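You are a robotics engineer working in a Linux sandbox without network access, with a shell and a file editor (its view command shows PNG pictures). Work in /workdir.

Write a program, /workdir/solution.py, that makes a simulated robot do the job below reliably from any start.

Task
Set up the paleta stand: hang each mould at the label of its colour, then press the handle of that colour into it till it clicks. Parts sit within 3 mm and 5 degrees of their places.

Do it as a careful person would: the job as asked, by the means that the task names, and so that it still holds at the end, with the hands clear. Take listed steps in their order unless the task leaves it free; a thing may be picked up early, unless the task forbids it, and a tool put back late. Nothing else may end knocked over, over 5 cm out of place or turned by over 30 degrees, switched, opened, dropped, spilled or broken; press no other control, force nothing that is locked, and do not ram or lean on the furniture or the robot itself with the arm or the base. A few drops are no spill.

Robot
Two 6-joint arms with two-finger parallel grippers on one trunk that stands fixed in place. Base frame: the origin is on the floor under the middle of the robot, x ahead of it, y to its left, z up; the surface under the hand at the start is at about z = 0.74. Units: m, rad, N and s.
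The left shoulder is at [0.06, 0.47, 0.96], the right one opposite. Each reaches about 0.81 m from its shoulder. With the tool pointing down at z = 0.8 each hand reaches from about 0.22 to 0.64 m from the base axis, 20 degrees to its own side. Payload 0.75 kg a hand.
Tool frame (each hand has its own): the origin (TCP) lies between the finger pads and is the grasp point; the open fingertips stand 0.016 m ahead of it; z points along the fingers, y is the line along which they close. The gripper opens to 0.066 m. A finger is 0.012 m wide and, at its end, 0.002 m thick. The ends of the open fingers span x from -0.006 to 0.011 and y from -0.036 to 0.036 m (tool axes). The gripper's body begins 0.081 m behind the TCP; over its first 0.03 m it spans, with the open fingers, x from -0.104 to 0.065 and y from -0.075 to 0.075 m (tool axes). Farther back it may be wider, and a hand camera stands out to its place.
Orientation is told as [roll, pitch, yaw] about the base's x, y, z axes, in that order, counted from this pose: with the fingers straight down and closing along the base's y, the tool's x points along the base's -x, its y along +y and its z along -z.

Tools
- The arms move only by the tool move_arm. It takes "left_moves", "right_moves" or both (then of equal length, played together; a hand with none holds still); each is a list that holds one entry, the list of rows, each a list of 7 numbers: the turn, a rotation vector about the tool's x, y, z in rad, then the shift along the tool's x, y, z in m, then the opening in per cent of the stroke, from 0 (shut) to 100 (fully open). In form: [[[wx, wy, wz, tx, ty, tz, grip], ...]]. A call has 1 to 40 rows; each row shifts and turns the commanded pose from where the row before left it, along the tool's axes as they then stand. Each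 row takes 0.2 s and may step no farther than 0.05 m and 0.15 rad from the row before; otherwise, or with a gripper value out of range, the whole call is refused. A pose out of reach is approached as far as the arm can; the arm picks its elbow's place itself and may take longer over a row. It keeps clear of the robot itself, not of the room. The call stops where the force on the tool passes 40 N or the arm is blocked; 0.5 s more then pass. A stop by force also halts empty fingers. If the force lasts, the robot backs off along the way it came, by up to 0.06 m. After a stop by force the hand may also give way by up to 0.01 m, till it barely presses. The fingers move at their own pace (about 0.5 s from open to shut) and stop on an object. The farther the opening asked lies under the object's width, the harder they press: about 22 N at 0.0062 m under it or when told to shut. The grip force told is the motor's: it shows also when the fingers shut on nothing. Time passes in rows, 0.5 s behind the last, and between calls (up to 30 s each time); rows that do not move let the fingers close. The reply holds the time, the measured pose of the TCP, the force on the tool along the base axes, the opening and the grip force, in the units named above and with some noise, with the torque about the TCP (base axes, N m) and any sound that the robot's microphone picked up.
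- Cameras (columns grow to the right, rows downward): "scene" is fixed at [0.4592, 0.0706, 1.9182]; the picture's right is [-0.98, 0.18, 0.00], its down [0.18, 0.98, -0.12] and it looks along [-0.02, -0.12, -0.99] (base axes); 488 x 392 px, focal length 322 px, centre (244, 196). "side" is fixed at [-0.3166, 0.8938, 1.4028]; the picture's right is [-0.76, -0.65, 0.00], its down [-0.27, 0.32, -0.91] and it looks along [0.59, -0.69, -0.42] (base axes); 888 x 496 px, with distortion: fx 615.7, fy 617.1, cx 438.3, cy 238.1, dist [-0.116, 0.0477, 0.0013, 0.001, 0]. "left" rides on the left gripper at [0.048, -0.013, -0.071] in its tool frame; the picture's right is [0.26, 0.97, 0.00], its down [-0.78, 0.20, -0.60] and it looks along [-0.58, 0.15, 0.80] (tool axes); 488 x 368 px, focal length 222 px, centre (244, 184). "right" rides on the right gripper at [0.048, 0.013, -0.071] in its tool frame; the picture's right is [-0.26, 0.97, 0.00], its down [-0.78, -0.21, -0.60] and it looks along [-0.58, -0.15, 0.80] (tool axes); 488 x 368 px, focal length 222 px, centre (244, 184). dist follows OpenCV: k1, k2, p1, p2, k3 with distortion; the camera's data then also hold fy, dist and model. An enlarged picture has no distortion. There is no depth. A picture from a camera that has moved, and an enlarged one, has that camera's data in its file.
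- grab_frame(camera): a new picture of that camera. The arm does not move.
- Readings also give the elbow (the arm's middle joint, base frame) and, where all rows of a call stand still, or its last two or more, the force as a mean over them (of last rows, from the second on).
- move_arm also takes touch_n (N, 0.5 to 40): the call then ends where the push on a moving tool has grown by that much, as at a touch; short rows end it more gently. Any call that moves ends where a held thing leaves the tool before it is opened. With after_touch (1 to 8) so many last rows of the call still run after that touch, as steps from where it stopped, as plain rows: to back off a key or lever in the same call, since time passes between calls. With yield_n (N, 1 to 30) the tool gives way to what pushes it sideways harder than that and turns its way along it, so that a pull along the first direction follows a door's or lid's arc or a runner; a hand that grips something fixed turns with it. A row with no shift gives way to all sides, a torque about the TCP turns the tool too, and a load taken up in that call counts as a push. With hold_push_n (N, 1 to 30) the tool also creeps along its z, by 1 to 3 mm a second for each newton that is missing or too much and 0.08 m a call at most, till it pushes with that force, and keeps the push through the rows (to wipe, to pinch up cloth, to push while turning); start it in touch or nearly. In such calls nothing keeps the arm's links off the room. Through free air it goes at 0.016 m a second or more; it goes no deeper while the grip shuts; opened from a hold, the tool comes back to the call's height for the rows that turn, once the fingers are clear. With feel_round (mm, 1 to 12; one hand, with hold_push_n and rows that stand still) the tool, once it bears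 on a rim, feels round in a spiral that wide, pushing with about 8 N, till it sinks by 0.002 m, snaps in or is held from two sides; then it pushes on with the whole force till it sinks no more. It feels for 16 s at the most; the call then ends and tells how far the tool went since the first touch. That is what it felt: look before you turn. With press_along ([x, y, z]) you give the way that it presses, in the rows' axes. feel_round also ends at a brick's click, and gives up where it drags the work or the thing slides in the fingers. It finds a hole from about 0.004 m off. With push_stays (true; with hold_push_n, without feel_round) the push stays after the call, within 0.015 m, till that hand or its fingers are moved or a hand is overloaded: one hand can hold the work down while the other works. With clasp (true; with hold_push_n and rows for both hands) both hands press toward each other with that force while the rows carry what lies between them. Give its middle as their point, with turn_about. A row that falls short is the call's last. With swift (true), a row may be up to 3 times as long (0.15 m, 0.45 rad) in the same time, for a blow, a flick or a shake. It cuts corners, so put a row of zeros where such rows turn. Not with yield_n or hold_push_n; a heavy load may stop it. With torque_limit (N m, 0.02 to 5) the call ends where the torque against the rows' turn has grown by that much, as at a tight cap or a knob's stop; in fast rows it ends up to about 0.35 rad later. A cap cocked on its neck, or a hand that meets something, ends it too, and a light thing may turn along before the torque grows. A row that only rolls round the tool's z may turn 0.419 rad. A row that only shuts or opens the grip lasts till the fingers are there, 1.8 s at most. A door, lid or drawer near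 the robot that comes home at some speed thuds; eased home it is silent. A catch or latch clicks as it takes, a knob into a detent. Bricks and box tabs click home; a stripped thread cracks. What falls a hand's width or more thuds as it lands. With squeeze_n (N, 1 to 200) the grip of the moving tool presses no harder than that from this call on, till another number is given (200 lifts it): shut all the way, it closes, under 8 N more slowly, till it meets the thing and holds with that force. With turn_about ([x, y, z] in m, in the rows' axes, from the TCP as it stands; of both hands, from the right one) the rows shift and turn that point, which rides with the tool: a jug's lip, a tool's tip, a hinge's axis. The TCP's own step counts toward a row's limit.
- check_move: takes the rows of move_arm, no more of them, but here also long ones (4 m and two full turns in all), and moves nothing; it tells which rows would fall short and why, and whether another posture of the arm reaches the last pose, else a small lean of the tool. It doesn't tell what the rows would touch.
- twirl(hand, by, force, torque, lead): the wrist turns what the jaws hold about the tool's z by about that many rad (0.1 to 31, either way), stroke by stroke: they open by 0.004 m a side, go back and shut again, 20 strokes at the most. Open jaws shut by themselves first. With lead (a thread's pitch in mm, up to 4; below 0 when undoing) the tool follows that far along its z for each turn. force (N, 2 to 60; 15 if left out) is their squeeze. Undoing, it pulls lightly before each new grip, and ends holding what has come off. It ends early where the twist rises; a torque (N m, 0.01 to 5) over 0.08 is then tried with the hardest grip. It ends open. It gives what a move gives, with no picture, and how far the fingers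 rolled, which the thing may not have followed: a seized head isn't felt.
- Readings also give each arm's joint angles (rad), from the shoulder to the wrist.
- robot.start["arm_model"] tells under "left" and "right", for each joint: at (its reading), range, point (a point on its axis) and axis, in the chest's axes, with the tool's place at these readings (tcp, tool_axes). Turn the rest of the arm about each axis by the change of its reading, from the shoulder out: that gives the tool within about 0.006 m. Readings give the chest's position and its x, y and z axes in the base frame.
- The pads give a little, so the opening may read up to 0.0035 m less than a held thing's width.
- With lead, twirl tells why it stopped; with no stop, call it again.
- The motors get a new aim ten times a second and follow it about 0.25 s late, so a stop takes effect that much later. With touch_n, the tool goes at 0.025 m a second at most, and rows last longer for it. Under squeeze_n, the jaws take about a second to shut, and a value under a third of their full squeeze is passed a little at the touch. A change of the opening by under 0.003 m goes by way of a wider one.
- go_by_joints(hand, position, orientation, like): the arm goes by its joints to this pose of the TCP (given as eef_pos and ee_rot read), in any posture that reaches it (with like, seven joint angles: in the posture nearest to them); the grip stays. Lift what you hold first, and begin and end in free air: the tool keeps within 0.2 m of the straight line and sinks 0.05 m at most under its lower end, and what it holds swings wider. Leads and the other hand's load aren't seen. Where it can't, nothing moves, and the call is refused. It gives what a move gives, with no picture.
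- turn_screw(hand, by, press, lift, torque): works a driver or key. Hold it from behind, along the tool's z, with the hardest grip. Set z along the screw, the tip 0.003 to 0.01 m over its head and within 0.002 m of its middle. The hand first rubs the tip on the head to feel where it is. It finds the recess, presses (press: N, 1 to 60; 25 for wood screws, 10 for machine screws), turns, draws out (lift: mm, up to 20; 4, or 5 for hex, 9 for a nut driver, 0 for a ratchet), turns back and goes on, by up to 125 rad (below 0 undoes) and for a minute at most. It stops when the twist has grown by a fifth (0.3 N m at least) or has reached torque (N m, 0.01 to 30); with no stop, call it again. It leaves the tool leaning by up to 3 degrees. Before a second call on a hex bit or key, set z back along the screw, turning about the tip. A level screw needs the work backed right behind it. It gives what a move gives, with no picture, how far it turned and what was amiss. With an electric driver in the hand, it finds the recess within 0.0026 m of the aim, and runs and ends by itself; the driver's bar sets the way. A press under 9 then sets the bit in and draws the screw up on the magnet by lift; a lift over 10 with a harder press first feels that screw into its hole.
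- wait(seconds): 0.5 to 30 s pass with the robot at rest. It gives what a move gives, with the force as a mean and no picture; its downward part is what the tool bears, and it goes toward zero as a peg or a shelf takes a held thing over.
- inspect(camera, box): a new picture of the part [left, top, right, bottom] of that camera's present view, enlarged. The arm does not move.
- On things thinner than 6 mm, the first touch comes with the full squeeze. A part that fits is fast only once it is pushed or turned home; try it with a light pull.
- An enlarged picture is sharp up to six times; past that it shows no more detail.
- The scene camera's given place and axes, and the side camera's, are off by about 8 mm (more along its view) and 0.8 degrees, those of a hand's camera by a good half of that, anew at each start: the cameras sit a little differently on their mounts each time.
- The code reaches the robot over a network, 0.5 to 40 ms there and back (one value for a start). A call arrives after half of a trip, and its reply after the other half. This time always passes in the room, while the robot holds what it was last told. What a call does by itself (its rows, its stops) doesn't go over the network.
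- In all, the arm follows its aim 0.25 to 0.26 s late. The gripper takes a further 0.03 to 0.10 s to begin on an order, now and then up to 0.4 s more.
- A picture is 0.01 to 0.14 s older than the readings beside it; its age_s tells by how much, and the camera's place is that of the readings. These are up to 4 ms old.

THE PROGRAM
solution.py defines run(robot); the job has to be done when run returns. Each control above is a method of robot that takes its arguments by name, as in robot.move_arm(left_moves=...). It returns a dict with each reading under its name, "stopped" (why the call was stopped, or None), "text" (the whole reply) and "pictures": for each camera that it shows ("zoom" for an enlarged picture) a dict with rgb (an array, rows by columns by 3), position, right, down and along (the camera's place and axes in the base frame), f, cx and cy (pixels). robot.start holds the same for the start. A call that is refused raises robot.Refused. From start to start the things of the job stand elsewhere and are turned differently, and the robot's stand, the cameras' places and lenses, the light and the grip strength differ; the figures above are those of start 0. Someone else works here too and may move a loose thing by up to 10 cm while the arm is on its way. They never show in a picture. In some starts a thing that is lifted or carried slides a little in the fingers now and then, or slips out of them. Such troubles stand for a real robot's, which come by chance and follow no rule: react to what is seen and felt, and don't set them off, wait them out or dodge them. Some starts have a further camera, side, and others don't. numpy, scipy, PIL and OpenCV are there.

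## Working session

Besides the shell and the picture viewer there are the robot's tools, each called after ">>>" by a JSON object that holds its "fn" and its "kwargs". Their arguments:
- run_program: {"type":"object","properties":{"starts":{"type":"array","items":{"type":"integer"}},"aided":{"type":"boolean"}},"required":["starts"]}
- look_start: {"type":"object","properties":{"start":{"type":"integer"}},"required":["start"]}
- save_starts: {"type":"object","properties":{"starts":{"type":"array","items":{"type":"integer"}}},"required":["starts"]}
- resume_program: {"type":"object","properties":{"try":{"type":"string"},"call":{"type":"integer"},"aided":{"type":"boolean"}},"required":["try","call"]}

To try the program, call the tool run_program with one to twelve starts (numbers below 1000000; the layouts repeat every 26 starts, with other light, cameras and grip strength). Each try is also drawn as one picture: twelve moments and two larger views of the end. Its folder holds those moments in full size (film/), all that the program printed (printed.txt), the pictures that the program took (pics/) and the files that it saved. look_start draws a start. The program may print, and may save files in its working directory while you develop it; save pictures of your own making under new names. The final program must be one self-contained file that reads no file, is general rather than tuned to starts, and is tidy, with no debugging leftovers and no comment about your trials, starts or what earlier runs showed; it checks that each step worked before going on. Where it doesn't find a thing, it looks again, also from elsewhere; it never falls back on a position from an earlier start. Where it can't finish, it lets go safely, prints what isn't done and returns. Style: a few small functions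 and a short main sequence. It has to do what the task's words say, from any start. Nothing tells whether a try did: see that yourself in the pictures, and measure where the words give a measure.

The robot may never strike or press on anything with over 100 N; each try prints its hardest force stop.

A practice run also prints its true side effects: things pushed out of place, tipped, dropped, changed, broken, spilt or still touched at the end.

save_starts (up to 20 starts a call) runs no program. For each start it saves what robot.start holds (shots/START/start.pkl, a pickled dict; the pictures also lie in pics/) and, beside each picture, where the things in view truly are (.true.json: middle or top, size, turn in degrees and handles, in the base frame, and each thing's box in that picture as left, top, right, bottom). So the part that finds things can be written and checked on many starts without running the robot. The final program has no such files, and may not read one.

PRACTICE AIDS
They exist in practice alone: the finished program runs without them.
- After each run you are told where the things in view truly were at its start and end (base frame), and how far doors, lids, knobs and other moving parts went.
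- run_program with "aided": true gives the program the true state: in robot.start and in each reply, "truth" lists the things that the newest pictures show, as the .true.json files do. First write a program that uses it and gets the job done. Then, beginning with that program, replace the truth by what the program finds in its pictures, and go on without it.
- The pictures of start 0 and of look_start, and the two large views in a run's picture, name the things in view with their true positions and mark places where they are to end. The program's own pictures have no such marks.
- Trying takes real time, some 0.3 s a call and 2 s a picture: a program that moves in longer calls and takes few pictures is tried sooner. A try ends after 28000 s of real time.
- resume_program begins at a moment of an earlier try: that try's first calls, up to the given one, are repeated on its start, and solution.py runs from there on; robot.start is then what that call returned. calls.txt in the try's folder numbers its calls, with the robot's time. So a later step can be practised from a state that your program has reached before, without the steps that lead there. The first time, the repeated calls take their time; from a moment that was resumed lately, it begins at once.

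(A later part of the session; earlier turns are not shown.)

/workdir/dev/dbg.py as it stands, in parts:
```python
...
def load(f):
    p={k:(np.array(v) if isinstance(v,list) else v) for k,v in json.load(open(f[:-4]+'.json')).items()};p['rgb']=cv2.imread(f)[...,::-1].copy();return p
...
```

View /workdir/tmp/a.png

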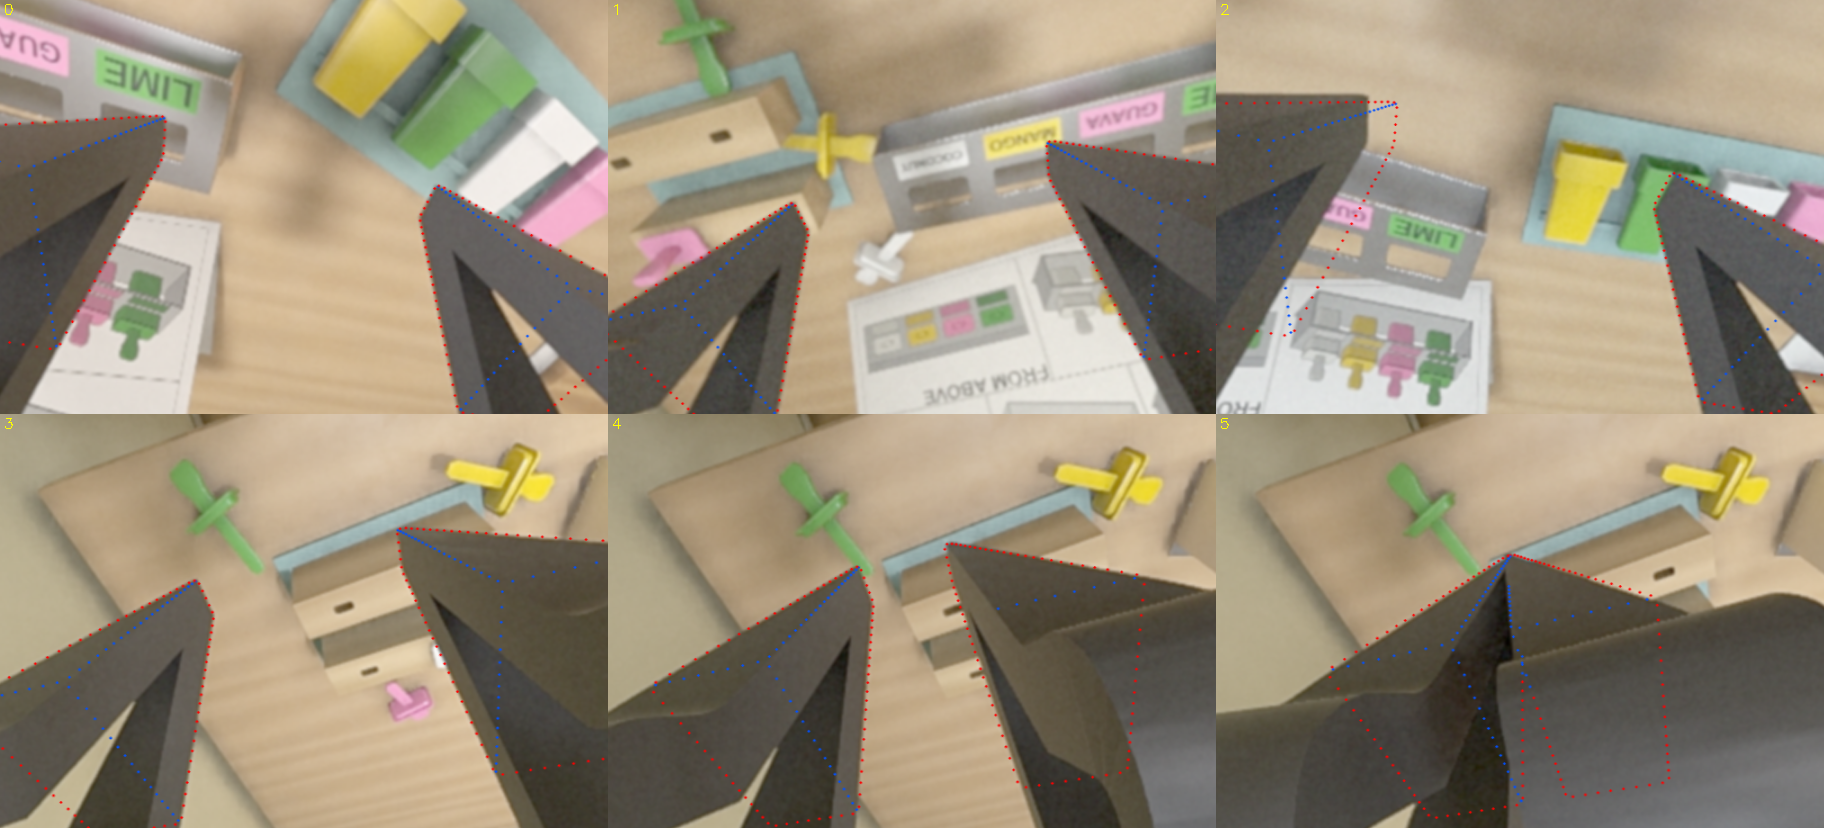

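```bash
cd /workdir; ls; ls dev runs
```

```text
dev
pics
runs
shots
solution.py
start0
tmp
dev:
a_geom.py
c_fit.py
cal1.py
cal2.py
cal3.py
cal4.py
calib.py
col.py
dbg.py
e1.py
e2.py
e3.py
k0.py
mont.py
rect.py

runs:
002_start1
004_start0
005_start0
006_start0
007_start0
008_start0
```

```bash
cd /workdir; cat dev/a_geom.py; cat dev/c_fit.py
```

```text
import cv2
import numpy as np
from scipy.spatial import ConvexHull
from scipy.spatial.transform import Rotation

inv, norm, rad = np.linalg.inv, np.linalg.norm, np.radians
MM = 0.001
X, Y, Z = np.eye(3)
TABLE = 0.74
COLOURS = ("green", "pink", "yellow", "white")


# ---------------------------------------------------------------- poses

def shift(*p):
    pose = np.eye(4)
    pose[:3, 3] = p
    return pose


def turn(vector):
    pose = np.eye(4)
    pose[:3, :3] = cv2.Rodrigues(np.asarray(vector, float))[0]
    return pose


def frame(x, y, z, origin):
    pose = np.eye(4)
    pose[:3] = np.column_stack([x, y, z, origin])
    return pose


def apply(pose, points):
    return points @ np.swapaxes(pose[..., :3, :3], -1, -2) + pose[..., None, :3, 3].reshape(
        pose.shape[:-2] + (1,) * (np.ndim(points) > 1) + (3,))


def unit(v):
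    return v / np.maximum(norm(v, axis=-1, keepdims=True), 1e-12)


def gap(a, b):
    """Turn and shift, along the base axes, that lead from pose a to pose b."""
    return np.r_[Rotation.from_matrix(b[:3, :3] @ a[:3, :3].T).as_rotvec(), b[:3, 3] - a[:3, 3]]


def nudged(pose, step):
    """The pose turned about its own origin and shifted, along the base axes."""
    out = turn(step[:3]) @ pose
    out[:3, 3] = pose[:3, 3] + step[3:]
    return out


# ---------------------------------------------------------------- shapes

def ring(z, half_x, half_y, radius=0.0, x=0.0, y=0.0):
    """Outline of a level rectangle with round corners; sizes in mm, points in m."""
    points = []
    for k, (sx, sy) in enumerate(((1, 1), (-1, 1), (-1, -1), (1, -1))):
        for a in rad(90 * k + np.arange(0, 91, 30)) if radius else [0]:
            points.append([x + sx * (half_x - radius) + radius * np.cos(a),
                           y + sy * (half_y - radius) + radius * np.sin(a), z])
    return np.array(points) * MM


def loft(*rings):
    return np.vstack([ring(*r) for r in rings])


def block(x0, x1, y0, y1, z0, z1):
    return np.array([[x, y, z] for x in (x0, x1) for y in (y0, y1) for z in (z0, z1)]) * MM


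class Shape:
    """Convex solids and flat outlines, with points spread along all their edges."""

    def __init__(self, solids, outlines=(), spacing=3 * MM):
        self.solids, self.planes, edges = solids, [], []
        for points in solids:
            hull = ConvexHull(points)
            self.planes.append(np.unique(hull.equations.round(6), axis=0))
            for face, others in enumerate(hull.neighbors):
                for k, other in enumerate(others):
                    n1, n2 = hull.equations[[face, other], :3]
                    if face < other and n1 @ n2 < 0.99999:
                        edges.append((*points[np.delete(hull.simplices[face], k)], n1, n2, unit(n1 + n2), -1))
        for tag, points in enumerate(outlines):
            for a, b in zip(points, np.roll(points, -1, axis=0)):
                edges.append((a, b, Z, Z, unit(np.cross(b - a, Z)), tag))
        rows = []
        for a, b, n1, n2, outward, tag in edges:
            count = int(np.ceil(norm(b - a) / spacing))
            rows += [[*(a + (b - a) * (i + 0.5) / count), *unit(b - a), *n1, *n2, *outward,
                      norm(b - a) / count / spacing, tag] for i in range(count)]
        rows = np.array(rows)
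        self.points, self.tangent, self.n1, self.n2, self.outward = np.split(rows[:, :15], 5, axis=1)
        self.weight, self.tag = rows[:, 15], rows[:, 16].astype(int)
        self.corners = np.vstack(solids)
        self.centre = (self.corners.min(0) + self.corners.max(0)) / 2
        self.radius = norm(self.corners - self.centre, axis=1).max()

    def first_hit(self, eye, points, grow=0.0):
        """Where the rays from eye first meet the shape: 1 is at the points, inf is never."""
        first = np.full(len(points), np.inf)
        for planes in self.planes:
            slope = (points - eye) @ planes[:, :3].T
            t = -(planes[:, :3] @ eye + planes[:, 3] - grow) / np.where(slope == 0, 1e-12, slope)
            enter, leave = np.where(slope < 0, t, 0).max(1), np.where(slope >= 0, t, np.inf).min(1)
            first = np.where(enter < leave, np.minimum(first, enter), first)
        return first

    def distance(self, points):
        """A lower bound of each point's distance from the shape, below 0 inside."""
        return np.min([(points @ p[:, :3].T + p[:, 3]).max(-1) for p in self.planes], axis=0)


# ---------------------------------------------------------------- seeing

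def ramp(value, low, high):
    return np.clip((value - low) / (high - low), 0, 1)


class View:
    """A picture, its camera's pose, and the things (shape, pose) that may hide others in it."""

    def __init__(self, picture, pose=None, hiders=()):
        self.pose = camera_pose(picture) if pose is None else pose
        self.f, self.centre = picture["f"], np.array([picture["cx"], picture["cy"]]) - 0.5
        self.rgb = cv2.GaussianBlur(picture["rgb"].astype(np.float32) / 255, (0, 0), 0.7)
        self.size = np.array(self.rgb.shape[1::-1])
        self.hiders, self.masks = list(hiders), {}

    def mask(self, colour):
        """How much each pixel looks like that colour, from 0 to 1."""
        if colour not in self.masks:
            h, s, v = cv2.split(cv2.cvtColor(self.rgb, cv2.COLOR_RGB2HSV))

            def hue(middle, half, soft):
                return ramp(abs((h - middle + 180) % 360 - 180), half + soft, half)

            self.masks[colour] = {
                "green": lambda: hue(108, 22, 14) * ramp(s, 0.2, 0.35) * ramp(v, 0.06, 0.12),
                "pink": lambda: hue(336, 22, 14) * ramp(s, 0.12, 0.22) * ramp(v, 0.1, 0.18),
                "yellow": lambda: hue(50, 8, 5) * ramp(s + (h - 45) * 0.004, 0.52, 0.64) * ramp(v, 0.12, 0.2),
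                "white": lambda: ramp(s, 0.3, 0.17) * ramp(v, 0.22, 0.34) * (1 - self.mask("teal")),
                "teal": lambda: hue(165, 30, 18) * ramp(s, 0.09, 0.16) * ramp(v, 0.1, 0.18),
                "black": lambda: ramp(v, 0.36, 0.24),
            }[colour]().astype(np.float32)
        return self.masks[colour]

    def project(self, points):
        local = apply(inv(self.pose), points)
        return local[..., :2] / np.maximum(local[..., 2:], 1e-4) * self.f + self.centre

    def inside(self, pixels, margin=2):
        return ((pixels > margin) & (pixels < self.size - 1 - margin)).all(-1)

    def on_level(self, pixels, z):
        """Where the rays through these pixels meet the level plane at height z."""
        local = (np.asarray(pixels, float) - self.centre) / self.f
        ray = local @ self.pose[:3, :2].T + self.pose[:3, 2]
        return self.pose[:3, 3] + ray * (z - self.pose[2, 3]) / ray[..., 2:]

    def hidden(self, points, grow=1 * MM, skip=None):
        hidden = np.zeros(len(points), bool)
        for shape, pose in self.hiders:
            if pose is not skip:
                back = inv(pose)
                hidden |= shape.first_hit(apply(back, self.pose[:3, 3]), apply(back, points), grow) < 0.995
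        return hidden


def camera_pose(picture):
    return frame(*(picture[k] for k in ("right", "down", "along", "position")))


def sample(image, pixels):
    pixels = pixels.astype(np.float32)
    return cv2.remap(image, pixels[..., 0], pixels[..., 1], cv2.INTER_LINEAR, borderMode=cv2.BORDER_REPLICATE)


def visible_edges(view, shape, pose):
    """Which edge points show in the view, a sideways step from each, and which of them are silhouette."""
    eye = apply(inv(pose), view.pose[:3, 3])
    ray = unit(shape.points - eye)
    f1, f2 = (shape.n1 * ray).sum(1), (shape.n2 * ray).sum(1)
    rim = f1 * f2 < 0
    crease = (np.maximum(f1, f2) < -0.15) & (((shape.n1 * shape.n2).sum(1) < 0.3) | (shape.tag >= 0))
    index = np.flatnonzero(rim | crease)
    side = np.cross(ray[index], shape.tangent[index])
    slant = norm(side, axis=1)
    side = unit(side) * np.sign((side * shape.outward[index]).sum(1))[:, None]
    points = shape.points[index]
    world = apply(pose, points)
    keep = (shape.first_hit(eye, points, -0.3 * MM) > 1) & view.inside(view.project(world)) & (slant > 0.25)
    keep[keep] = ~view.hidden(world[keep])
    index, side = index[keep], side[keep]
    outer = rim[index] & np.isinf(shape.first_hit(eye, points[keep] + side * 1.2 * MM))
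    return index, side, outer, shape.weight[index] * slant[keep]


def match_edges(view, shape, pose, colour, reach):
    """Looks across each visible edge for it in the picture: model points, normals, pixels found, weights."""
    index, side, outer, weight = visible_edges(view, shape, pose)
    points = shape.points[index]
    if len(index) == 0:
        return points, np.zeros((0, 2)), np.zeros((0, 2)), weight, weight
    pixels = view.project(apply(pose, points))
    along = unit(view.project(apply(pose, points + shape.tangent[index] * MM)) - pixels)
    normal = along[:, ::-1] * [1, -1]
    normal *= np.sign(((view.project(apply(pose, points + side * MM)) - pixels) * normal).sum(1))[:, None]
    stride = max(1.0, reach / 12)
    steps = np.arange(-int(reach / stride) - 3, int(reach / stride) + 4) * stride
    line = pixels[:, None] + normal[:, None] * steps[:, None]
    rgb = np.sqrt(sample(view.rgb, line) + 0.02)
    slope = norm(rgb[:, 2:] - rgb[:, :-2], axis=2)
    own = np.zeros(line.shape[:2], np.float32)
    tints = np.array([colour if t < 0 else shape.tints[t] for t in shape.tag[index]], object)
    for tint in set(tints) - {None}:
        own[tints == tint] = sample(view.mask(tint), line[tints == tint])
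    step = (own[:, :-6] + own[:, 1:-5] - own[:, 5:-1] - own[:, 6:]) / 2
    coloured = (outer | (shape.tag[index] >= 0)) & np.array([t is not None for t in tints])
    plain = 0.3 if reach < 5 else 0.0
    trust = np.where(coloured[:, None], np.maximum(step, plain * (colour == "white") * own[:, :-6]), plain)
    trust = trust * (view.inside(line[:, :-6], 0) & view.inside(line[:, 6:], 0))
    peak = (slope[:, 2:-2] >= slope[:, 1:-3]) & (slope[:, 2:-2] >= slope[:, 3:-1])
    strength = trust * ramp(slope[:, 2:-2], 0.02, 0.1) * peak
    best = (strength * (0.3 + slope[:, 2:-2]) * np.exp(-0.7 * (steps[3:-3] / reach) ** 2)).argmax(1)
    row = np.arange(len(index))
    a, b, c = (slope[row, best + k] for k in (1, 2, 3))
    offset = steps[best + 3] + stride * np.clip(0.5 * (c - a) / np.maximum(2 * b - a - c, 1e-6), -0.5, 0.5)
    return points, normal, pixels + normal * offset[:, None], weight * strength[row, best], weight * coloured


def edge_rows(view, pose, points, normal, found, pivot):
    """Each edge's miss in pixels, and how a turn about pivot and a shift of the thing change it."""
    world = apply(pose, points)
    local = apply(inv(view.pose), world)
    pull = np.c_[normal, -(normal * local[:, :2]).sum(1) / local[:, 2]] * view.f / local[:, 2:]
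    pull = pull @ view.pose[:3, :3].T
    return ((found - view.project(world)) * normal).sum(1), np.c_[np.cross(world - pivot, pull), pull]


def fit(views, shape, colour, guess, spread, reaches=(12, 6, 3), anchor=None):
    """Moves the shape onto its edges in the views, within spread (of turn and shift) round the anchor pose.

    Gives the pose and the share of its visible outline that was found.
    """
    stiff = np.diag(1 / np.square(spread)) if np.ndim(spread) == 1 else inv(spread)
    centre = shift(*shape.centre)
    anchor = (guess if anchor is None else anchor) @ centre
    pose, share = guess, 0.0
    for reach in reaches:
        matches = [match_edges(view, shape, pose, colour, reach) for view in views]
        weight, due = (np.concatenate([m[k] for m in matches]) for k in (3, 4))
        for scale in reach * np.array([0.8, 0.45, 0.28]):
            middle = pose @ centre
            rows = [edge_rows(view, pose, *m[:3], middle[:3, 3]) for view, m in zip(views, matches)]
            miss, slope = (np.concatenate([r[k] for r in rows]) for k in (0, 1))
            w = weight / (1 + (miss / scale) ** 2) ** 2 / (2 * scale) ** 2
            step = np.linalg.solve(slope.T * w @ slope + stiff, slope.T * w @ miss + stiff @ gap(middle, anchor))
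            pose = nudged(middle, step) @ inv(centre)
        share = (due * (weight > 0.05 * due) * (abs(miss) < reach / 2)).sum() / (due.sum() + 3)
    return pose, share
```

```bash
cd /workdir; cat dev/k0.py; cat dev/dbg.py dev/mont.py; cat dev/calib.py
```

```text
import numpy as np, pickle, time, cv2
from scipy.spatial.transform import Rotation as Rot
SHOULDER={'left':np.array([.06,.47,.96]),'right':np.array([.06,-.47,.96])}
UPPER,KINK,FORE,HAND=.3059,.1974,.3,.1997
R0=np.diag([-1.,1,-1])
def rot(v): return Rot.from_rotvec(v).as_matrix()
def logr(R): return Rot.from_matrix(R).as_rotvec()
def T(R=np.eye(3),p=(0,0,0)):
    M=np.eye(4);M[:3,:3]=R;M[:3,3]=p;return M
def Rz(a): return rot([0,0,a])
def Ry(a): return rot([0,a,0])
def Rx(a): return rot([a,0,0])
def fk(h,q):
    A=Rz(q[0]); e=SHOULDER[h]+A@Ry(q[1]+KINK)@[0,0,UPPER]
    F=A@Ry(q[1]+q[2]); w=e+F[:,2]*FORE
    R=F@Rz(q[3])@Ry(q[4])@Rz(q[5])
    return T(R,w+R[:,2]*HAND)
def ik(h,M):
    w=M[:3,3]-M[:3,2]*HAND-SHOULDER[h]
    q1=np.arctan2(w[1],w[0]); r=np.hypot(w[0],w[1]); d=np.linalg.norm(w)
    c=(d*d-UPPER**2-FORE**2)/(2*UPPER*FORE)
    if abs(c)>1: return None
    b=np.arccos(c); a=np.arctan2(r,w[2])-np.arctan2(FORE*np.sin(b),UPPER+FORE*c)
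    q2=a-KINK;q3=b+KINK
    W=(Rz(q1)@Ry(q2+q3)).T@M[:3,:3]
    q=np.array([q1,q2,q3,np.arctan2(W[1,2],W[0,2]),np.arccos(W[2,2]),np.arctan2(W[2,1],-W[2,0])])
    if q2>1.2 or abs(q[3])>3 or abs(q[5])>3 or q[4]>2.15: return None
    return q
def pose(r,h): return T(Rot.from_euler('xyz',r[h+'_ee_rot']).as_matrix()@R0,r[h+'_eef_pos'])
def joints(r,h):
    q=np.array(r[h+'_joint angles'])[[0,1,3,4,5,6]]
    return q*([-1,1,1,-1,1,-1] if h=='left' else 1)
def tool(p,pitch=0,yaw=0,roll=0):
    return T(Rz(np.radians(yaw))@Ry(-np.radians(pitch))@R0@Rz(np.radians(roll)),p)
class Arm:
    def __init__(s,robot,h):
        s.robot=robot;s.h=h;s.cmd=pose(robot.start,h);s.r=robot.start;s.grip=100
    def rows(s,poses,**kw):
        rows=[]
        for M in poses:
            D=np.linalg.inv(s.cmd)@M; rows.append([*map(float,logr(D[:3,:3])),*map(float,D[:3,3]),s.grip]); s.cmd=M
        for i in range(0,len(rows),40):
            s.r=s.robot.move_arm(**{s.h+'_moves':[rows[i:i+40]]},**kw)
            ex=[l for l in s.r['text'].split('\n') if not l.startswith(('left_','right_','time_s','chest','left joints allow','right joints allow'))]
            if ex: print('TEXT',s.r['time_s'],ex)
            if s.r['stopped'] or 'short' in s.r['text']: print('STOP',s.r['stopped']); s.cmd=pose(s.r,s.h); break
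        return s.r
    def line(s,M,step=.03,**kw):
        A=s.cmd; w=logr(A[:3,:3].T@M[:3,:3]); d=M[:3,3]-A[:3,3]
        n=int(max(np.linalg.norm(w)/.12,np.linalg.norm(d)/step))+1
        return s.rows([T(A[:3,:3]@rot(w*t),A[:3,3]+d*t) for t in np.arange(1,n+1)/n],**kw)
    def go(s,M):
        a=ik(s.h,s.cmd);b=ik(s.h,M)
        if b is None: print('no ik');return None
        n=1
        while True:
            P=[fk(s.h,a+(b-a)*t) for t in np.arange(n+1)/n]
            if all(np.linalg.norm(x[:3,3]-y[:3,3])<.04 and np.linalg.norm(logr(x[:3,:3].T@y[:3,:3]))<.14 for x,y in zip(P,P[1:])): break
            n+=1
        return s.rows(P[1:])
    def err(s):
        M=pose(s.r,s.h); return np.round((M[:3,3]-s.cmd[:3,3])*1000,1),np.round(np.degrees(logr(M[:3,:3]@s.cmd[:3,:3].T)),1)
def proj(p,P):
    d=np.asarray(P)-p['position'];z=d@p['along']
    return np.stack([d@p['right']/z*p['f']+p['cx'],d@p['down']/z*p['f']+p['cy']],-1)
def zoom(robot,cam,p,P,size):
    h,w=p['rgb'].shape[:2];u=proj(p,P);r=size/2*p['f']/((np.asarray(P)-p['position'])@p['along'])
    r=float(np.clip(r,10,h/2-1))
    u=np.clip(u,[r*w/h,r],[w-r*w/h,h-r])
    return robot.inspect(camera=cam,box=[float(u[0]-r*w/h),float(u[1]-r),float(u[0]+r*w/h),float(u[1]+r)])['pictures']['zoom']
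import sys,json,pickle,time,glob
sys.path.insert(0,'/workdir/dev')
from mont import mont
def load(f):
    p={k:(np.array(v) if isinstance(v,list) else v) for k,v in json.load(open(f[:-4]+'.json')).items()};p['rgb']=cv2.imread(f)[...,::-1].copy();return p
def draw(view,items,k=1,crop=None,gam=1):
    im=(np.clip(view.rgb,0,1)**gam*255).astype('u1');im=cv2.resize(im,None,fx=k,fy=k,interpolation=cv2.INTER_CUBIC)
    for shape,pose,*c in items:
        idx,side,outer,w=visible_edges(view,shape,pose)
        if not len(idx):continue
        u=(view.project(apply(pose,shape.points[idx]))+.5)*k-.5
        for p,o in zip(u,outer): cv2.circle(im,(int(p[0]*16),int(p[1]*16)),14,c[0] if c else ((255,0,0) if o else (0,80,255)),-1,cv2.LINE_AA,4)
    return im
def truepose(th,kind):
    M=shift(*th['centre'])@turn(Z*rad(th['yaw']))
    return M
np.set_printoptions(precision=2,suppress=True,linewidth=170)
def dg(v): return np.r_[np.degrees(v[:3]),v[3:]*1000].round(1)
import cv2,numpy as np
def mont(ims,cols,path,labels=None,scale=1.0):
    out=[]
    h=max(i.shape[0] for i in ims);w=max(i.shape[1] for i in ims)
    for k,im in enumerate(ims):
        c=np.zeros((h,w,3),np.uint8);c[:im.shape[0],:im.shape[1]]=im[...,::-1]
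        if scale!=1:c=cv2.resize(c,None,fx=scale,fy=scale,interpolation=cv2.INTER_AREA if scale<1 else cv2.INTER_CUBIC)
        cv2.putText(c,str(labels[k] if labels else k),(3,14),0,.5,(0,255,255),1);out.append(c)
    while len(out)%cols: out.append(out[0]*0)
    cv2.imwrite(path,np.vstack([np.hstack(out[i:i+cols]) for i in range(0,len(out),cols)]))
for f in ('a_geom','c_fit','dbg'): exec(open(f'/workdir/dev/{f}.py').read())
import k0
from scipy.spatial import cKDTree
def calibrate(make,P,data,reaches=(8,6,4,4,3,3,2.5,2.5),sig=2.,fixed=()):
    names=[k for k in P if k not in fixed];P=dict(P);P0=dict(P)
    for reach in reaches:
        S=make(**P);D=[]
        for k in names:
            S2=make(**{**P,k:P[k]+.01});key=lambda s:np.c_[s.points,s.outward*.002]
            j=cKDTree(key(S2)).query(key(S))[1];d=(S2.points[j]-S.points);d[norm(d,axis=1)>.0002]=0;D.append(d/.01)
        D=np.array(D);tree=cKDTree(S.points)
        H=np.eye(len(names))/sig**2;g=np.array([P0[k]-P[k] for k in names])/sig**2;res=[]
        for d in data:
            d['pose'],d['share']=fit(d['views'],S,d['colour'],d['pose'],d['spread'],(reach,),d.get('anchor'))
            J=[];Js=[];r=[];W=[]
            mid=d['pose']@shift(*S.centre)
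            for v in d['views']:
                pts,n,found,w,_=match_edges(v,S,d['pose'],d['colour'],reach)
                if not len(pts):continue
                miss,sl=edge_rows(v,d['pose'],pts,n,found,mid[:3,3]);i=tree.query(pts)[1]
                J.append(sl);r.append(miss);Js.append(np.einsum('kni,ni->nk',D[:,i]@d['pose'][:3,:3].T,sl[:,3:]));W.append(w/(1+(miss/(.35*reach))**2)**2)
            if not J: continue
            J,Js,r,W=map(np.concatenate,(J,Js,r,W))
            St=np.diag(1/np.square(d['spread']));A=J.T*W@J+St;B=J.T*W@Js
            gp=J.T*W@r+(St@gap(mid,d['anchor']@shift(*S.centre)) if 'anchor' in d else 0)
            H+=Js.T*W@Js-B.T@np.linalg.solve(A,B);g+=Js.T*W@r-B.T@np.linalg.solve(A,gp);res.append(np.sqrt((W*r*r).sum()/(W.sum()+1e-9)))
        st=np.linalg.solve(H,g)
        for k,s in zip(names,st):P[k]+=s
    print('rms',np.round(res,2),'share',np.round([d['share'] for d in data],2))
    print({k:(round(float(P[k]),2),round(float(s),2)) for k,s in zip(names,np.sqrt(np.diag(inv(H))))})
    return P,make(**P)
def fingers(op):
    return [np.vstack([loft((16,6,1,0,3.5,s*(op+1))),loft((-30,20,9,0,-1,s*(op+12))),loft((-50,28,11,0,0,s*(op+15))),loft((-70,20,11,0,0,s*(op+15)))]) for s in (1,-1)]
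F=Shape(fingers(33))
class Grow:
    def __init__(s,F,g):s.F=F;s.g=g
    def first_hit(s,e,p,g):return s.F.first_hit(e,p,s.g)
FG=Grow(F,.004)
LOOSE=np.array([.1,.1,.1,.03,.03,.03])
def toolof(p,h):
    s=-1 if h=='left' else 1
    r=unit(np.array([-.26*s,.97,0]));a=unit(np.array([-.58,-.15*s,.8]));r=unit(r-a*(r@a))
    return camera_pose(p)@inv(frame(r,np.cross(a,r),a,[.048,.013*s,-.071]))
def hview(p,h): return View(p,hiders=[(FG,toolof(p,h))])
def lying(c,yaw,tilt,zc):
    return shift(*c)@turn(Z*rad(yaw))@turn(X*rad(tilt))@shift(0,0,-zc)
```

View /workdir/start0/pics/000_side.png

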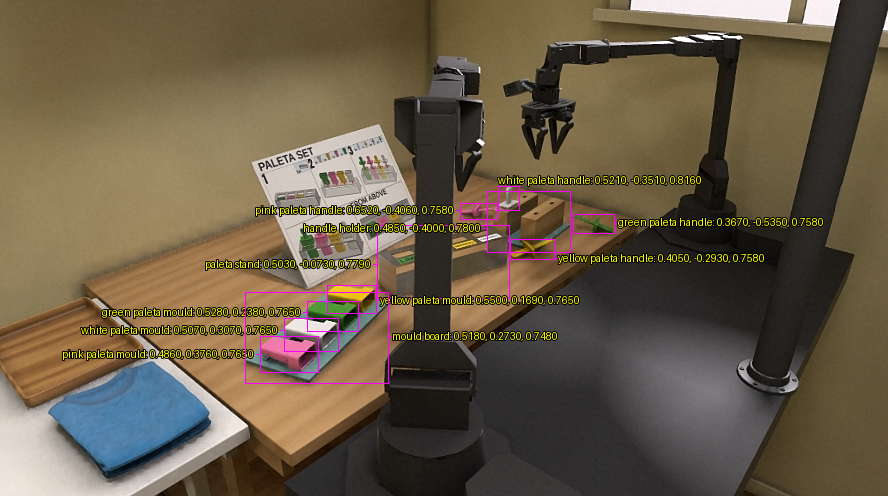

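```bash
cd /workdir; cat shots/0/pics/*scene*.true.json | head -c 3500; ls shots/0/pics; python3 -c "
import pickle;s=pickle.load(open('shots/0/start.pkl','rb'));print(s.keys());print(s['text']);print(s['arm_model'])"; cat dev/cal4.py
```

```text
{"time_s": 0.0, "things": [{"name": "paleta stand", "centre": [0.503, -0.073, 0.779], "size": [0.3, 0.09, 0.078], "yaw": -107.0, "tilt": 0, "foot_top_z": [0.74, 0.818], "box": [206, 153, 240, 240]}, {"name": "green paleta mould", "centre": [0.528, 0.238, 0.765], "size": [0.056, 0.031, 0.088], "yaw": -73.0, "tilt": 90, "foot_top_z": [0.75, 0.781], "box": [216, 272, 245, 296]}, {"name": "pink paleta mould", "centre": [0.486, 0.376, 0.765], "size": [0.056, 0.031, 0.088], "yaw": -73.0, "tilt": 90, "foot_top_z": [0.75, 0.781], "box": [235, 309, 264, 335]}, {"name": "yellow paleta mould", "centre": [0.55, 0.169, 0.765], "size": [0.056, 0.031, 0.088], "yaw": -73.0, "tilt": 90, "foot_top_z": [0.75, 0.781], "box": [207, 254, 236, 278]}, {"name": "white paleta mould", "centre": [0.507, 0.307, 0.765], "size": [0.056, 0.031, 0.088], "yaw": -73.0, "tilt": 90, "foot_top_z": [0.75, 0.781], "box": [226, 290, 255, 315]}, {"name": "green paleta handle", "centre": [0.367, -0.535, 0.758], "size": [0.056, 0.031, 0.113], "yaw": 112.0, "tilt": 105, "foot_top_z": [0.728, 0.788], "box": [225, 64, 251, 80]}, {"name": "pink paleta handle", "centre": [0.652, -0.406, 0.758], "size": [0.056, 0.031, 0.113], "yaw": -71.0, "tilt": 105, "foot_top_z": [0.728, 0.788], "box": [156, 108, 181, 128]}, {"name": "yellow paleta handle", "centre": [0.405, -0.293, 0.758], "size": [0.056, 0.031, 0.113], "yaw": -31.0, "tilt": 105, "foot_top_z": [0.728, 0.788], "box": [231, 120, 245, 150]}, {"name": "white paleta handle", "centre": [0.521, -0.351, 0.816], "size": [0.056, 0.031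, 0.113], "yaw": -85.0, "tilt": 0, "foot_top_z": [0.76, 0.873], "box": [198, 111, 209, 128]}, {"name": "handle holder", "centre": [0.485, -0.4, 0.78], "size": [0.2, 0.15, 0.08], "yaw": -85.0, "tilt": 0, "foot_top_z": [0.74, 0.82], "box": [188, 79, 239, 143]}, {"name": "mould board", "centre": [0.518, 0.273, 0.748], "size": [0.29, 0.14, 0.017], "yaw": -73.0, "tilt": 0, "foot_top_z": [0.74, 0.757], "box": [200, 248, 271, 340]}]}000_left.json
000_left.png
000_left.true.json
000_right.json
000_right.png
000_right.true.json
000_scene.json
000_scene.png
000_scene.true.json
000_side.json
000_side.png
000_side.true.json
dict_keys(['stopped', 'text', 'time_s', 'left_eef_pos', 'left_ee_rot', 'left_ft_force', 'left_torque', 'left_opening', 'left_finger_force', 'left_joint angles', 'left_elbow', 'right_eef_pos', 'right_ee_rot', 'right_ft_force', 'right_torque', 'right_opening', 'right_finger_force', 'right_joint angles', 'right_elbow', 'chest position', 'chest axes', 'pictures', 'arm_model'])
time_s: 0.0
left_eef_pos: [0.3328, 0.1213, 1.0448]
left_ee_rot: [0.01, 0.008, 0.0]
left_ft_force: [-0.5, 0.5, 0.4]
left_torque: [0.02, 0.06, 0.06]
left_opening: 0.0659
left_finger_force: 0.1
left_joint angles: [0.908, 0.302, 0.0, 1.218, 0.0, 1.637, 0.906]
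left_elbow: [0.1499, 0.355, 1.229]
right_eef_pos: [0.3502, -0.2295, 1.0342]
right_ee_rot: [-0.005, 0.005, 0.002]
right_ft_force: [0.4, -0.2, -1.0]
right_torque: [-0.01, -0.04, -0.01]
right_opening: 0.0659
right_finger_force: 0.0
right_joint angles: [0.693, 0.066, 0.0, 1.576, 0.0, 1.508, 0.689]
right_elbow: [0.121, -0.419, 1.255]
chest position: [0.0001, 0.0001, 0.9601]
chest axes: [[1.0, 0.0, 0.0], [0.0, 1.0, 0.0], [0.0, 0.0, 1.0]]
{'left': {'at': [0.90705, 0.30142, 0.0, 1.21737, 0.00035, 1.6366, 0.90565], 'range': [[-3.05433, 3.05433], [-1.81514, 1.22173], [0.0, 0.0], [0.03491, 3.10669], [-3.05433, 3.05433], [-1.8326, 2.19911], [-3.05433, 3.05433]], 'point': [[0.06, 0.47, -0.0481], [0.06, 0.47, 0.0], [0.06, 0.47, 0.0], [0.1499, 0.3551, 0.2688], [0.2729, 0.1977, 0.2792], [0.3344, 0.1191, 0.2844], [0.3335, 0.1202, 0.1797]], 'axis': [[0.0, 0.0, -1.0], [0.7877, 0.616, 0.0], [0.0, 0.0, 0.0], [0.7877, 0.616, 0.0], [-0.6152, 0.7867, -0.052], [0.7878, 0.616, -0.0003], [0.0088, -0.0107, 0.9999]], 'slides': [False, False, False, False, False, False, False], 'tcp': [0.3328, 0.1212, 0.0847], 'tool_axes': [[-1.0, 0.0007, 0.008], [0.0008, 0.9999, 0.0107], [-0.008, 0.0107, -0.9999]]}, 'right': {'at': [0.6922, 0.06632, 0.0, 1.57603, 0.00017, 1.50762, 0.68906], 'range': [[-3.05433, 3.05433], [-1.81514, 1.22173], [0.0, 0.0], [0.03491, 3.10669], [-3.05433, 3.05433], [-1.8326, 2.19911], [-3.05433, 3.05433]], 'point': [[0.06, -0.47, -0.048], [0.06, -0.47, 0.0], [0.06, -0.47, 0.0], [0.1211, -0.4194, 0.2954], [0.2746, -0.2921, 0.2811], [0.3514, -0.2284, 0.2739], [0.3507, -0.229, 0.1692]], 'axis': [[0.0, 0.0, 1.0], [-0.6382, 0.7699, 0.0], [0.0, 0.0, 0.0], [-0.6382, 0.7699, 0.0], [0.7679, 0.6366, -0.0715], [-0.6382, 0.7699, 0.0002], [-0.0067, -0.0053, -1.0]], 'slides': [False, False, False, False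, False, False, False], 'tcp': [0.3502, -0.2295, 0.0742], 'tool_axes': [[-1.0, -0.0022, 0.0059], [-0.0022, 1.0, -0.0053], [-0.0059, -0.0053, -1.0]]}}
import sys;sys.path.insert(0,'/workdir/dev')
from k0 import *
np.set_printoptions(precision=1,suppress=True,linewidth=170)
log,fr=pickle.load(open('runs/008_start0/log.pkl','rb'))
prev=None
for i,(h,c,m,f,k) in enumerate(fr[:54]):
    qc,qm=ik(h,c),ik(h,m)
    if k==1: print(h,qc.round(2).tolist(),'e',(qm-qc)*1000)
    else: print('   ',k,'dc',(qc-pc)*1000,'dm',(qm-pm)*1000,'e',(qm-qc)*1000)
    pc,pm=qc,qm
```

```bash
cd /workdir; cat > /tmp/v.py <<'E'
exec(open('/workdir/dev/calib.py').read())
log,fr=pickle.load(open('runs/008_start0/log.pkl','rb'))
print([(i,l['tag'],l.get('hand')) for i,l in enumerate(log)])
log5=pickle.load(open('runs/005_start0/log.pkl','rb'))
print([(i,l['tag'],l.get('hand')) for i,l in enumerate(log5)])
E
python3 /tmp/v.py; cat dev/rect.py; cat dev/cal3.py
```

```text
[(0, 'pink_w', 'right'), (1, 'pink', 'right'), (2, 'pink_w', 'right'), (3, 'pink', 'right'), (4, 'mould_w', 'left'), (5, 'mould', 'left'), (6, 'mould_w', 'left'), (7, 'mould', 'left'), (8, 'mould_w', 'left'), (9, 'mould', 'left'), (10, 'mould_w', 'left'), (11, 'mould', 'left'), (12, 'mould_w', 'left'), (13, 'mould', 'left'), (14, 'mould_w', 'left'), (15, 'mould', 'left'), (16, 'mould_w', 'left'), (17, 'mould', 'left'), (18, 'mould_w', 'left'), (19, 'mould', 'left'), (20, 'scene', None), (21, 'holder', None), (22, 'holder', None), (23, 'board', None), (24, 'board', None), (25, 'leaflet', None), (26, 'leaflet', None)]
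[(0, 0, 'left'), (1, 1, 'left'), (2, 2, 'left'), (3, 3, 'left'), (4, 4, 'left'), (5, 5, 'left'), (6, 6, 'left'), (7, 7, 'left'), (8, 8, 'left'), (9, 9, 'left'), (10, 10, 'left'), (11, 11, 'left'), (12, 12, 'left'), (13, 13, 'left'), (14, 14, 'left'), (15, 15, 'left'), (16, 16, 'left'), (17, 17, 'left'), (18, 18, 'left'), (19, 19, 'left'), (20, 0, 'right'), (21, 1, 'right'), (22, 2, 'right'), (23, 3, 'right'), (24, 4, 'right'), (25, 5, 'right'), (26, 6, 'right'), (27, 7, 'right'), (28, 8, 'right'), (29, 9, 'right'), (30, 10, 'right'), (31, 11, 'right'), (32, 12, 'right'), (33, 13, 'right'), (34, 14, 'right'), (35, 15, 'right'), (36, 16, 'right'), (37, 18, 'right'), (38, 19, 'right'), (39, 20, 'right'), (40, 21, 'right'), (41, 'g100', 'right'), (42, 'g75', 'right'), (43, 'g50', 'right'), (44, 'g25', 'right'), (45, 'g0', 'right'), (46, 'scene', None)]
import sys;sys.path.insert(0,'dev')
from k0 import *;import json,glob
from mont import *
def load(f):
    p={k:(np.array(v) if isinstance(v,list) else v) for k,v in json.load(open(f[:-4]+'.json')).items()};p['rgb']=cv2.imread(f)[...,::-1].copy();return p
def rectify(p,O,ex,ey,xr,yr,res=.00025,grid=.01,gam=1):
    xs,ys=np.meshgrid(np.arange(*xr,res),np.arange(*yr,res))
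    P=O+xs[...,None]*ex+ys[...,None]*ey
    u=proj(p,P).astype('f4')-.5
    im=cv2.remap(p['rgb'],u[...,0],u[...,1],cv2.INTER_CUBIC);im=((im/255.)**gam*255).astype('u1')
    o=im.copy()
    for x in np.arange(np.ceil(xr[0]/grid)*grid,xr[1],grid):
        i=int(round((x-xr[0])/res));cv2.line(o,(i,0),(i,9999),(0,0,255),1)
        if round(x/grid)%2==0:cv2.putText(im,'%d'%round(x*1000),(i+1,28),0,.38,(255,0,0));
    for y in np.arange(np.ceil(yr[0]/grid)*grid,yr[1],grid):
        i=int(round((y-yr[0])/res));cv2.line(o,(0,i),(9999,i),(0,0,255),1)
        if round(y/grid)%2==0:cv2.putText(im,'%d'%round(y*1000),(1,i-1),0,.38,(255,0,0))
    return cv2.addWeighted(im,.75,o,.25,0)
if __name__=='__main__':
    out=[]
    for n,tip,top in ((4,(273,539),(304,292)),(9,(259,538),(288,292)),(11,(268,540),(297,299))):
        im=cv2.imread(f'runs/007_start0/pics/{n:03d}_zoom.png')[...,::-1]
        tip=np.array(tip)/1.2+[200,0];s=498/.28
        a=np.radians(5.2);ez=np.array([-np.sin(a),np.cos(a)]);ex=np.array([np.cos(a),np.sin(a)])
        p=dict(rgb=im,position=np.array([0,0,-1.]),right=np.array([1.,0,0]),down=np.array([0,1.,0]),along=np.array([0,0,1.]),f=s,cx=tip[0],cy=tip[1])
        out.append(rectify(p,np.r_[-ez*.016,0],np.r_[ex,0],np.r_[ez,0],(-.085,.125) if n==9 else (-.085,.085),(-.235,.03),.0003,.01,.5))
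    cv2.imwrite('tmp/a.png',np.hstack(out)[...,::-1])
    log,fr=pickle.load(open('runs/008_start0/log.pkl','rb'))
    l=[x for x in log if x['tag'] in('mould','pink')]
    mont([x['pic']['rgb'] for x in l],4,'tmp/b.png',None,.8)
    l=[x for x in log if x['tag'] in('holder','board','leaflet')]
    mont([x['pic']['rgb'][:,150:738] if x['pic']['rgb'].shape[1]>800 else x['pic']['rgb'] for x in l],3,'tmp/c.png',None,.9)
exec(open('/workdir/dev/calib.py').read())
def fing(op=33,**k):
    g=lambda n:k[n]
    S=Shape([np.vstack([block(g('x0'),g('x1'),s*(op+g('yi')),s*(op+g('yo')),g('zt'),g('zt'))[::2],block(g('X0'),g('X1'),s*(op+g('Yi')),s*(op+g('Yo')),-30,-30)[::2]]) for s in (1,-1)],(),2.1*MM)
    S.weight=S.weight*(S.points[:,2]>-.026);return S
P=dict(x0=-2,x1=9,yi=0,yo=1.5,zt=16,X0=-20,X1=17,Yi=3.3,Yo=21)
data=[];SP=np.r_[[rad(.45)/1.7]*3,[.0025]*3]*1.5
for s in range(26):
    d=pickle.load(open(f'shots/{s}/start.pkl','rb'))
    for h in ('left','right'):
        p=d['pictures'][h];Tm=k0.pose(d,h);C=inv(Tm)@camera_pose(p)
        if s<2:print(h,C[:3].round(4).tolist())
        v=View(p,pose=C)
        data.append(dict(views=[v],colour='black',spread=SP,anchor=np.eye(4),pose=fit([v],fing(**P),'black',np.eye(4),SP,(30,20,12,8))[0],h=h))
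P,S=calibrate(fing,P,data,(8,6,6,4,4,4,3,3,3))
E=np.array([dg(gap(np.eye(4),d['pose'])) for d in data]);print(E.mean(0),E.std(0),E[::2].mean(0),E[1::2].mean(0));print(E[:4])
ims=[draw(d['views'][0],[(S,d['pose'])],2,gam=.5)[100:560,150:826] for d in data[4:7]]
for n,op in((21,23.1),(26,10),(30,0)):
    p=load(f'runs/007_start0/pics/{n:03d}_right.png');v=View(p,pose=data[1]['views'][0].pose)
    ims.append(draw(v,[(fing(op,**P),data[1]['pose'])],2,gam=.5)[100:560,150:826])
mont(ims,3,'tmp/a.png',None,.9)
```

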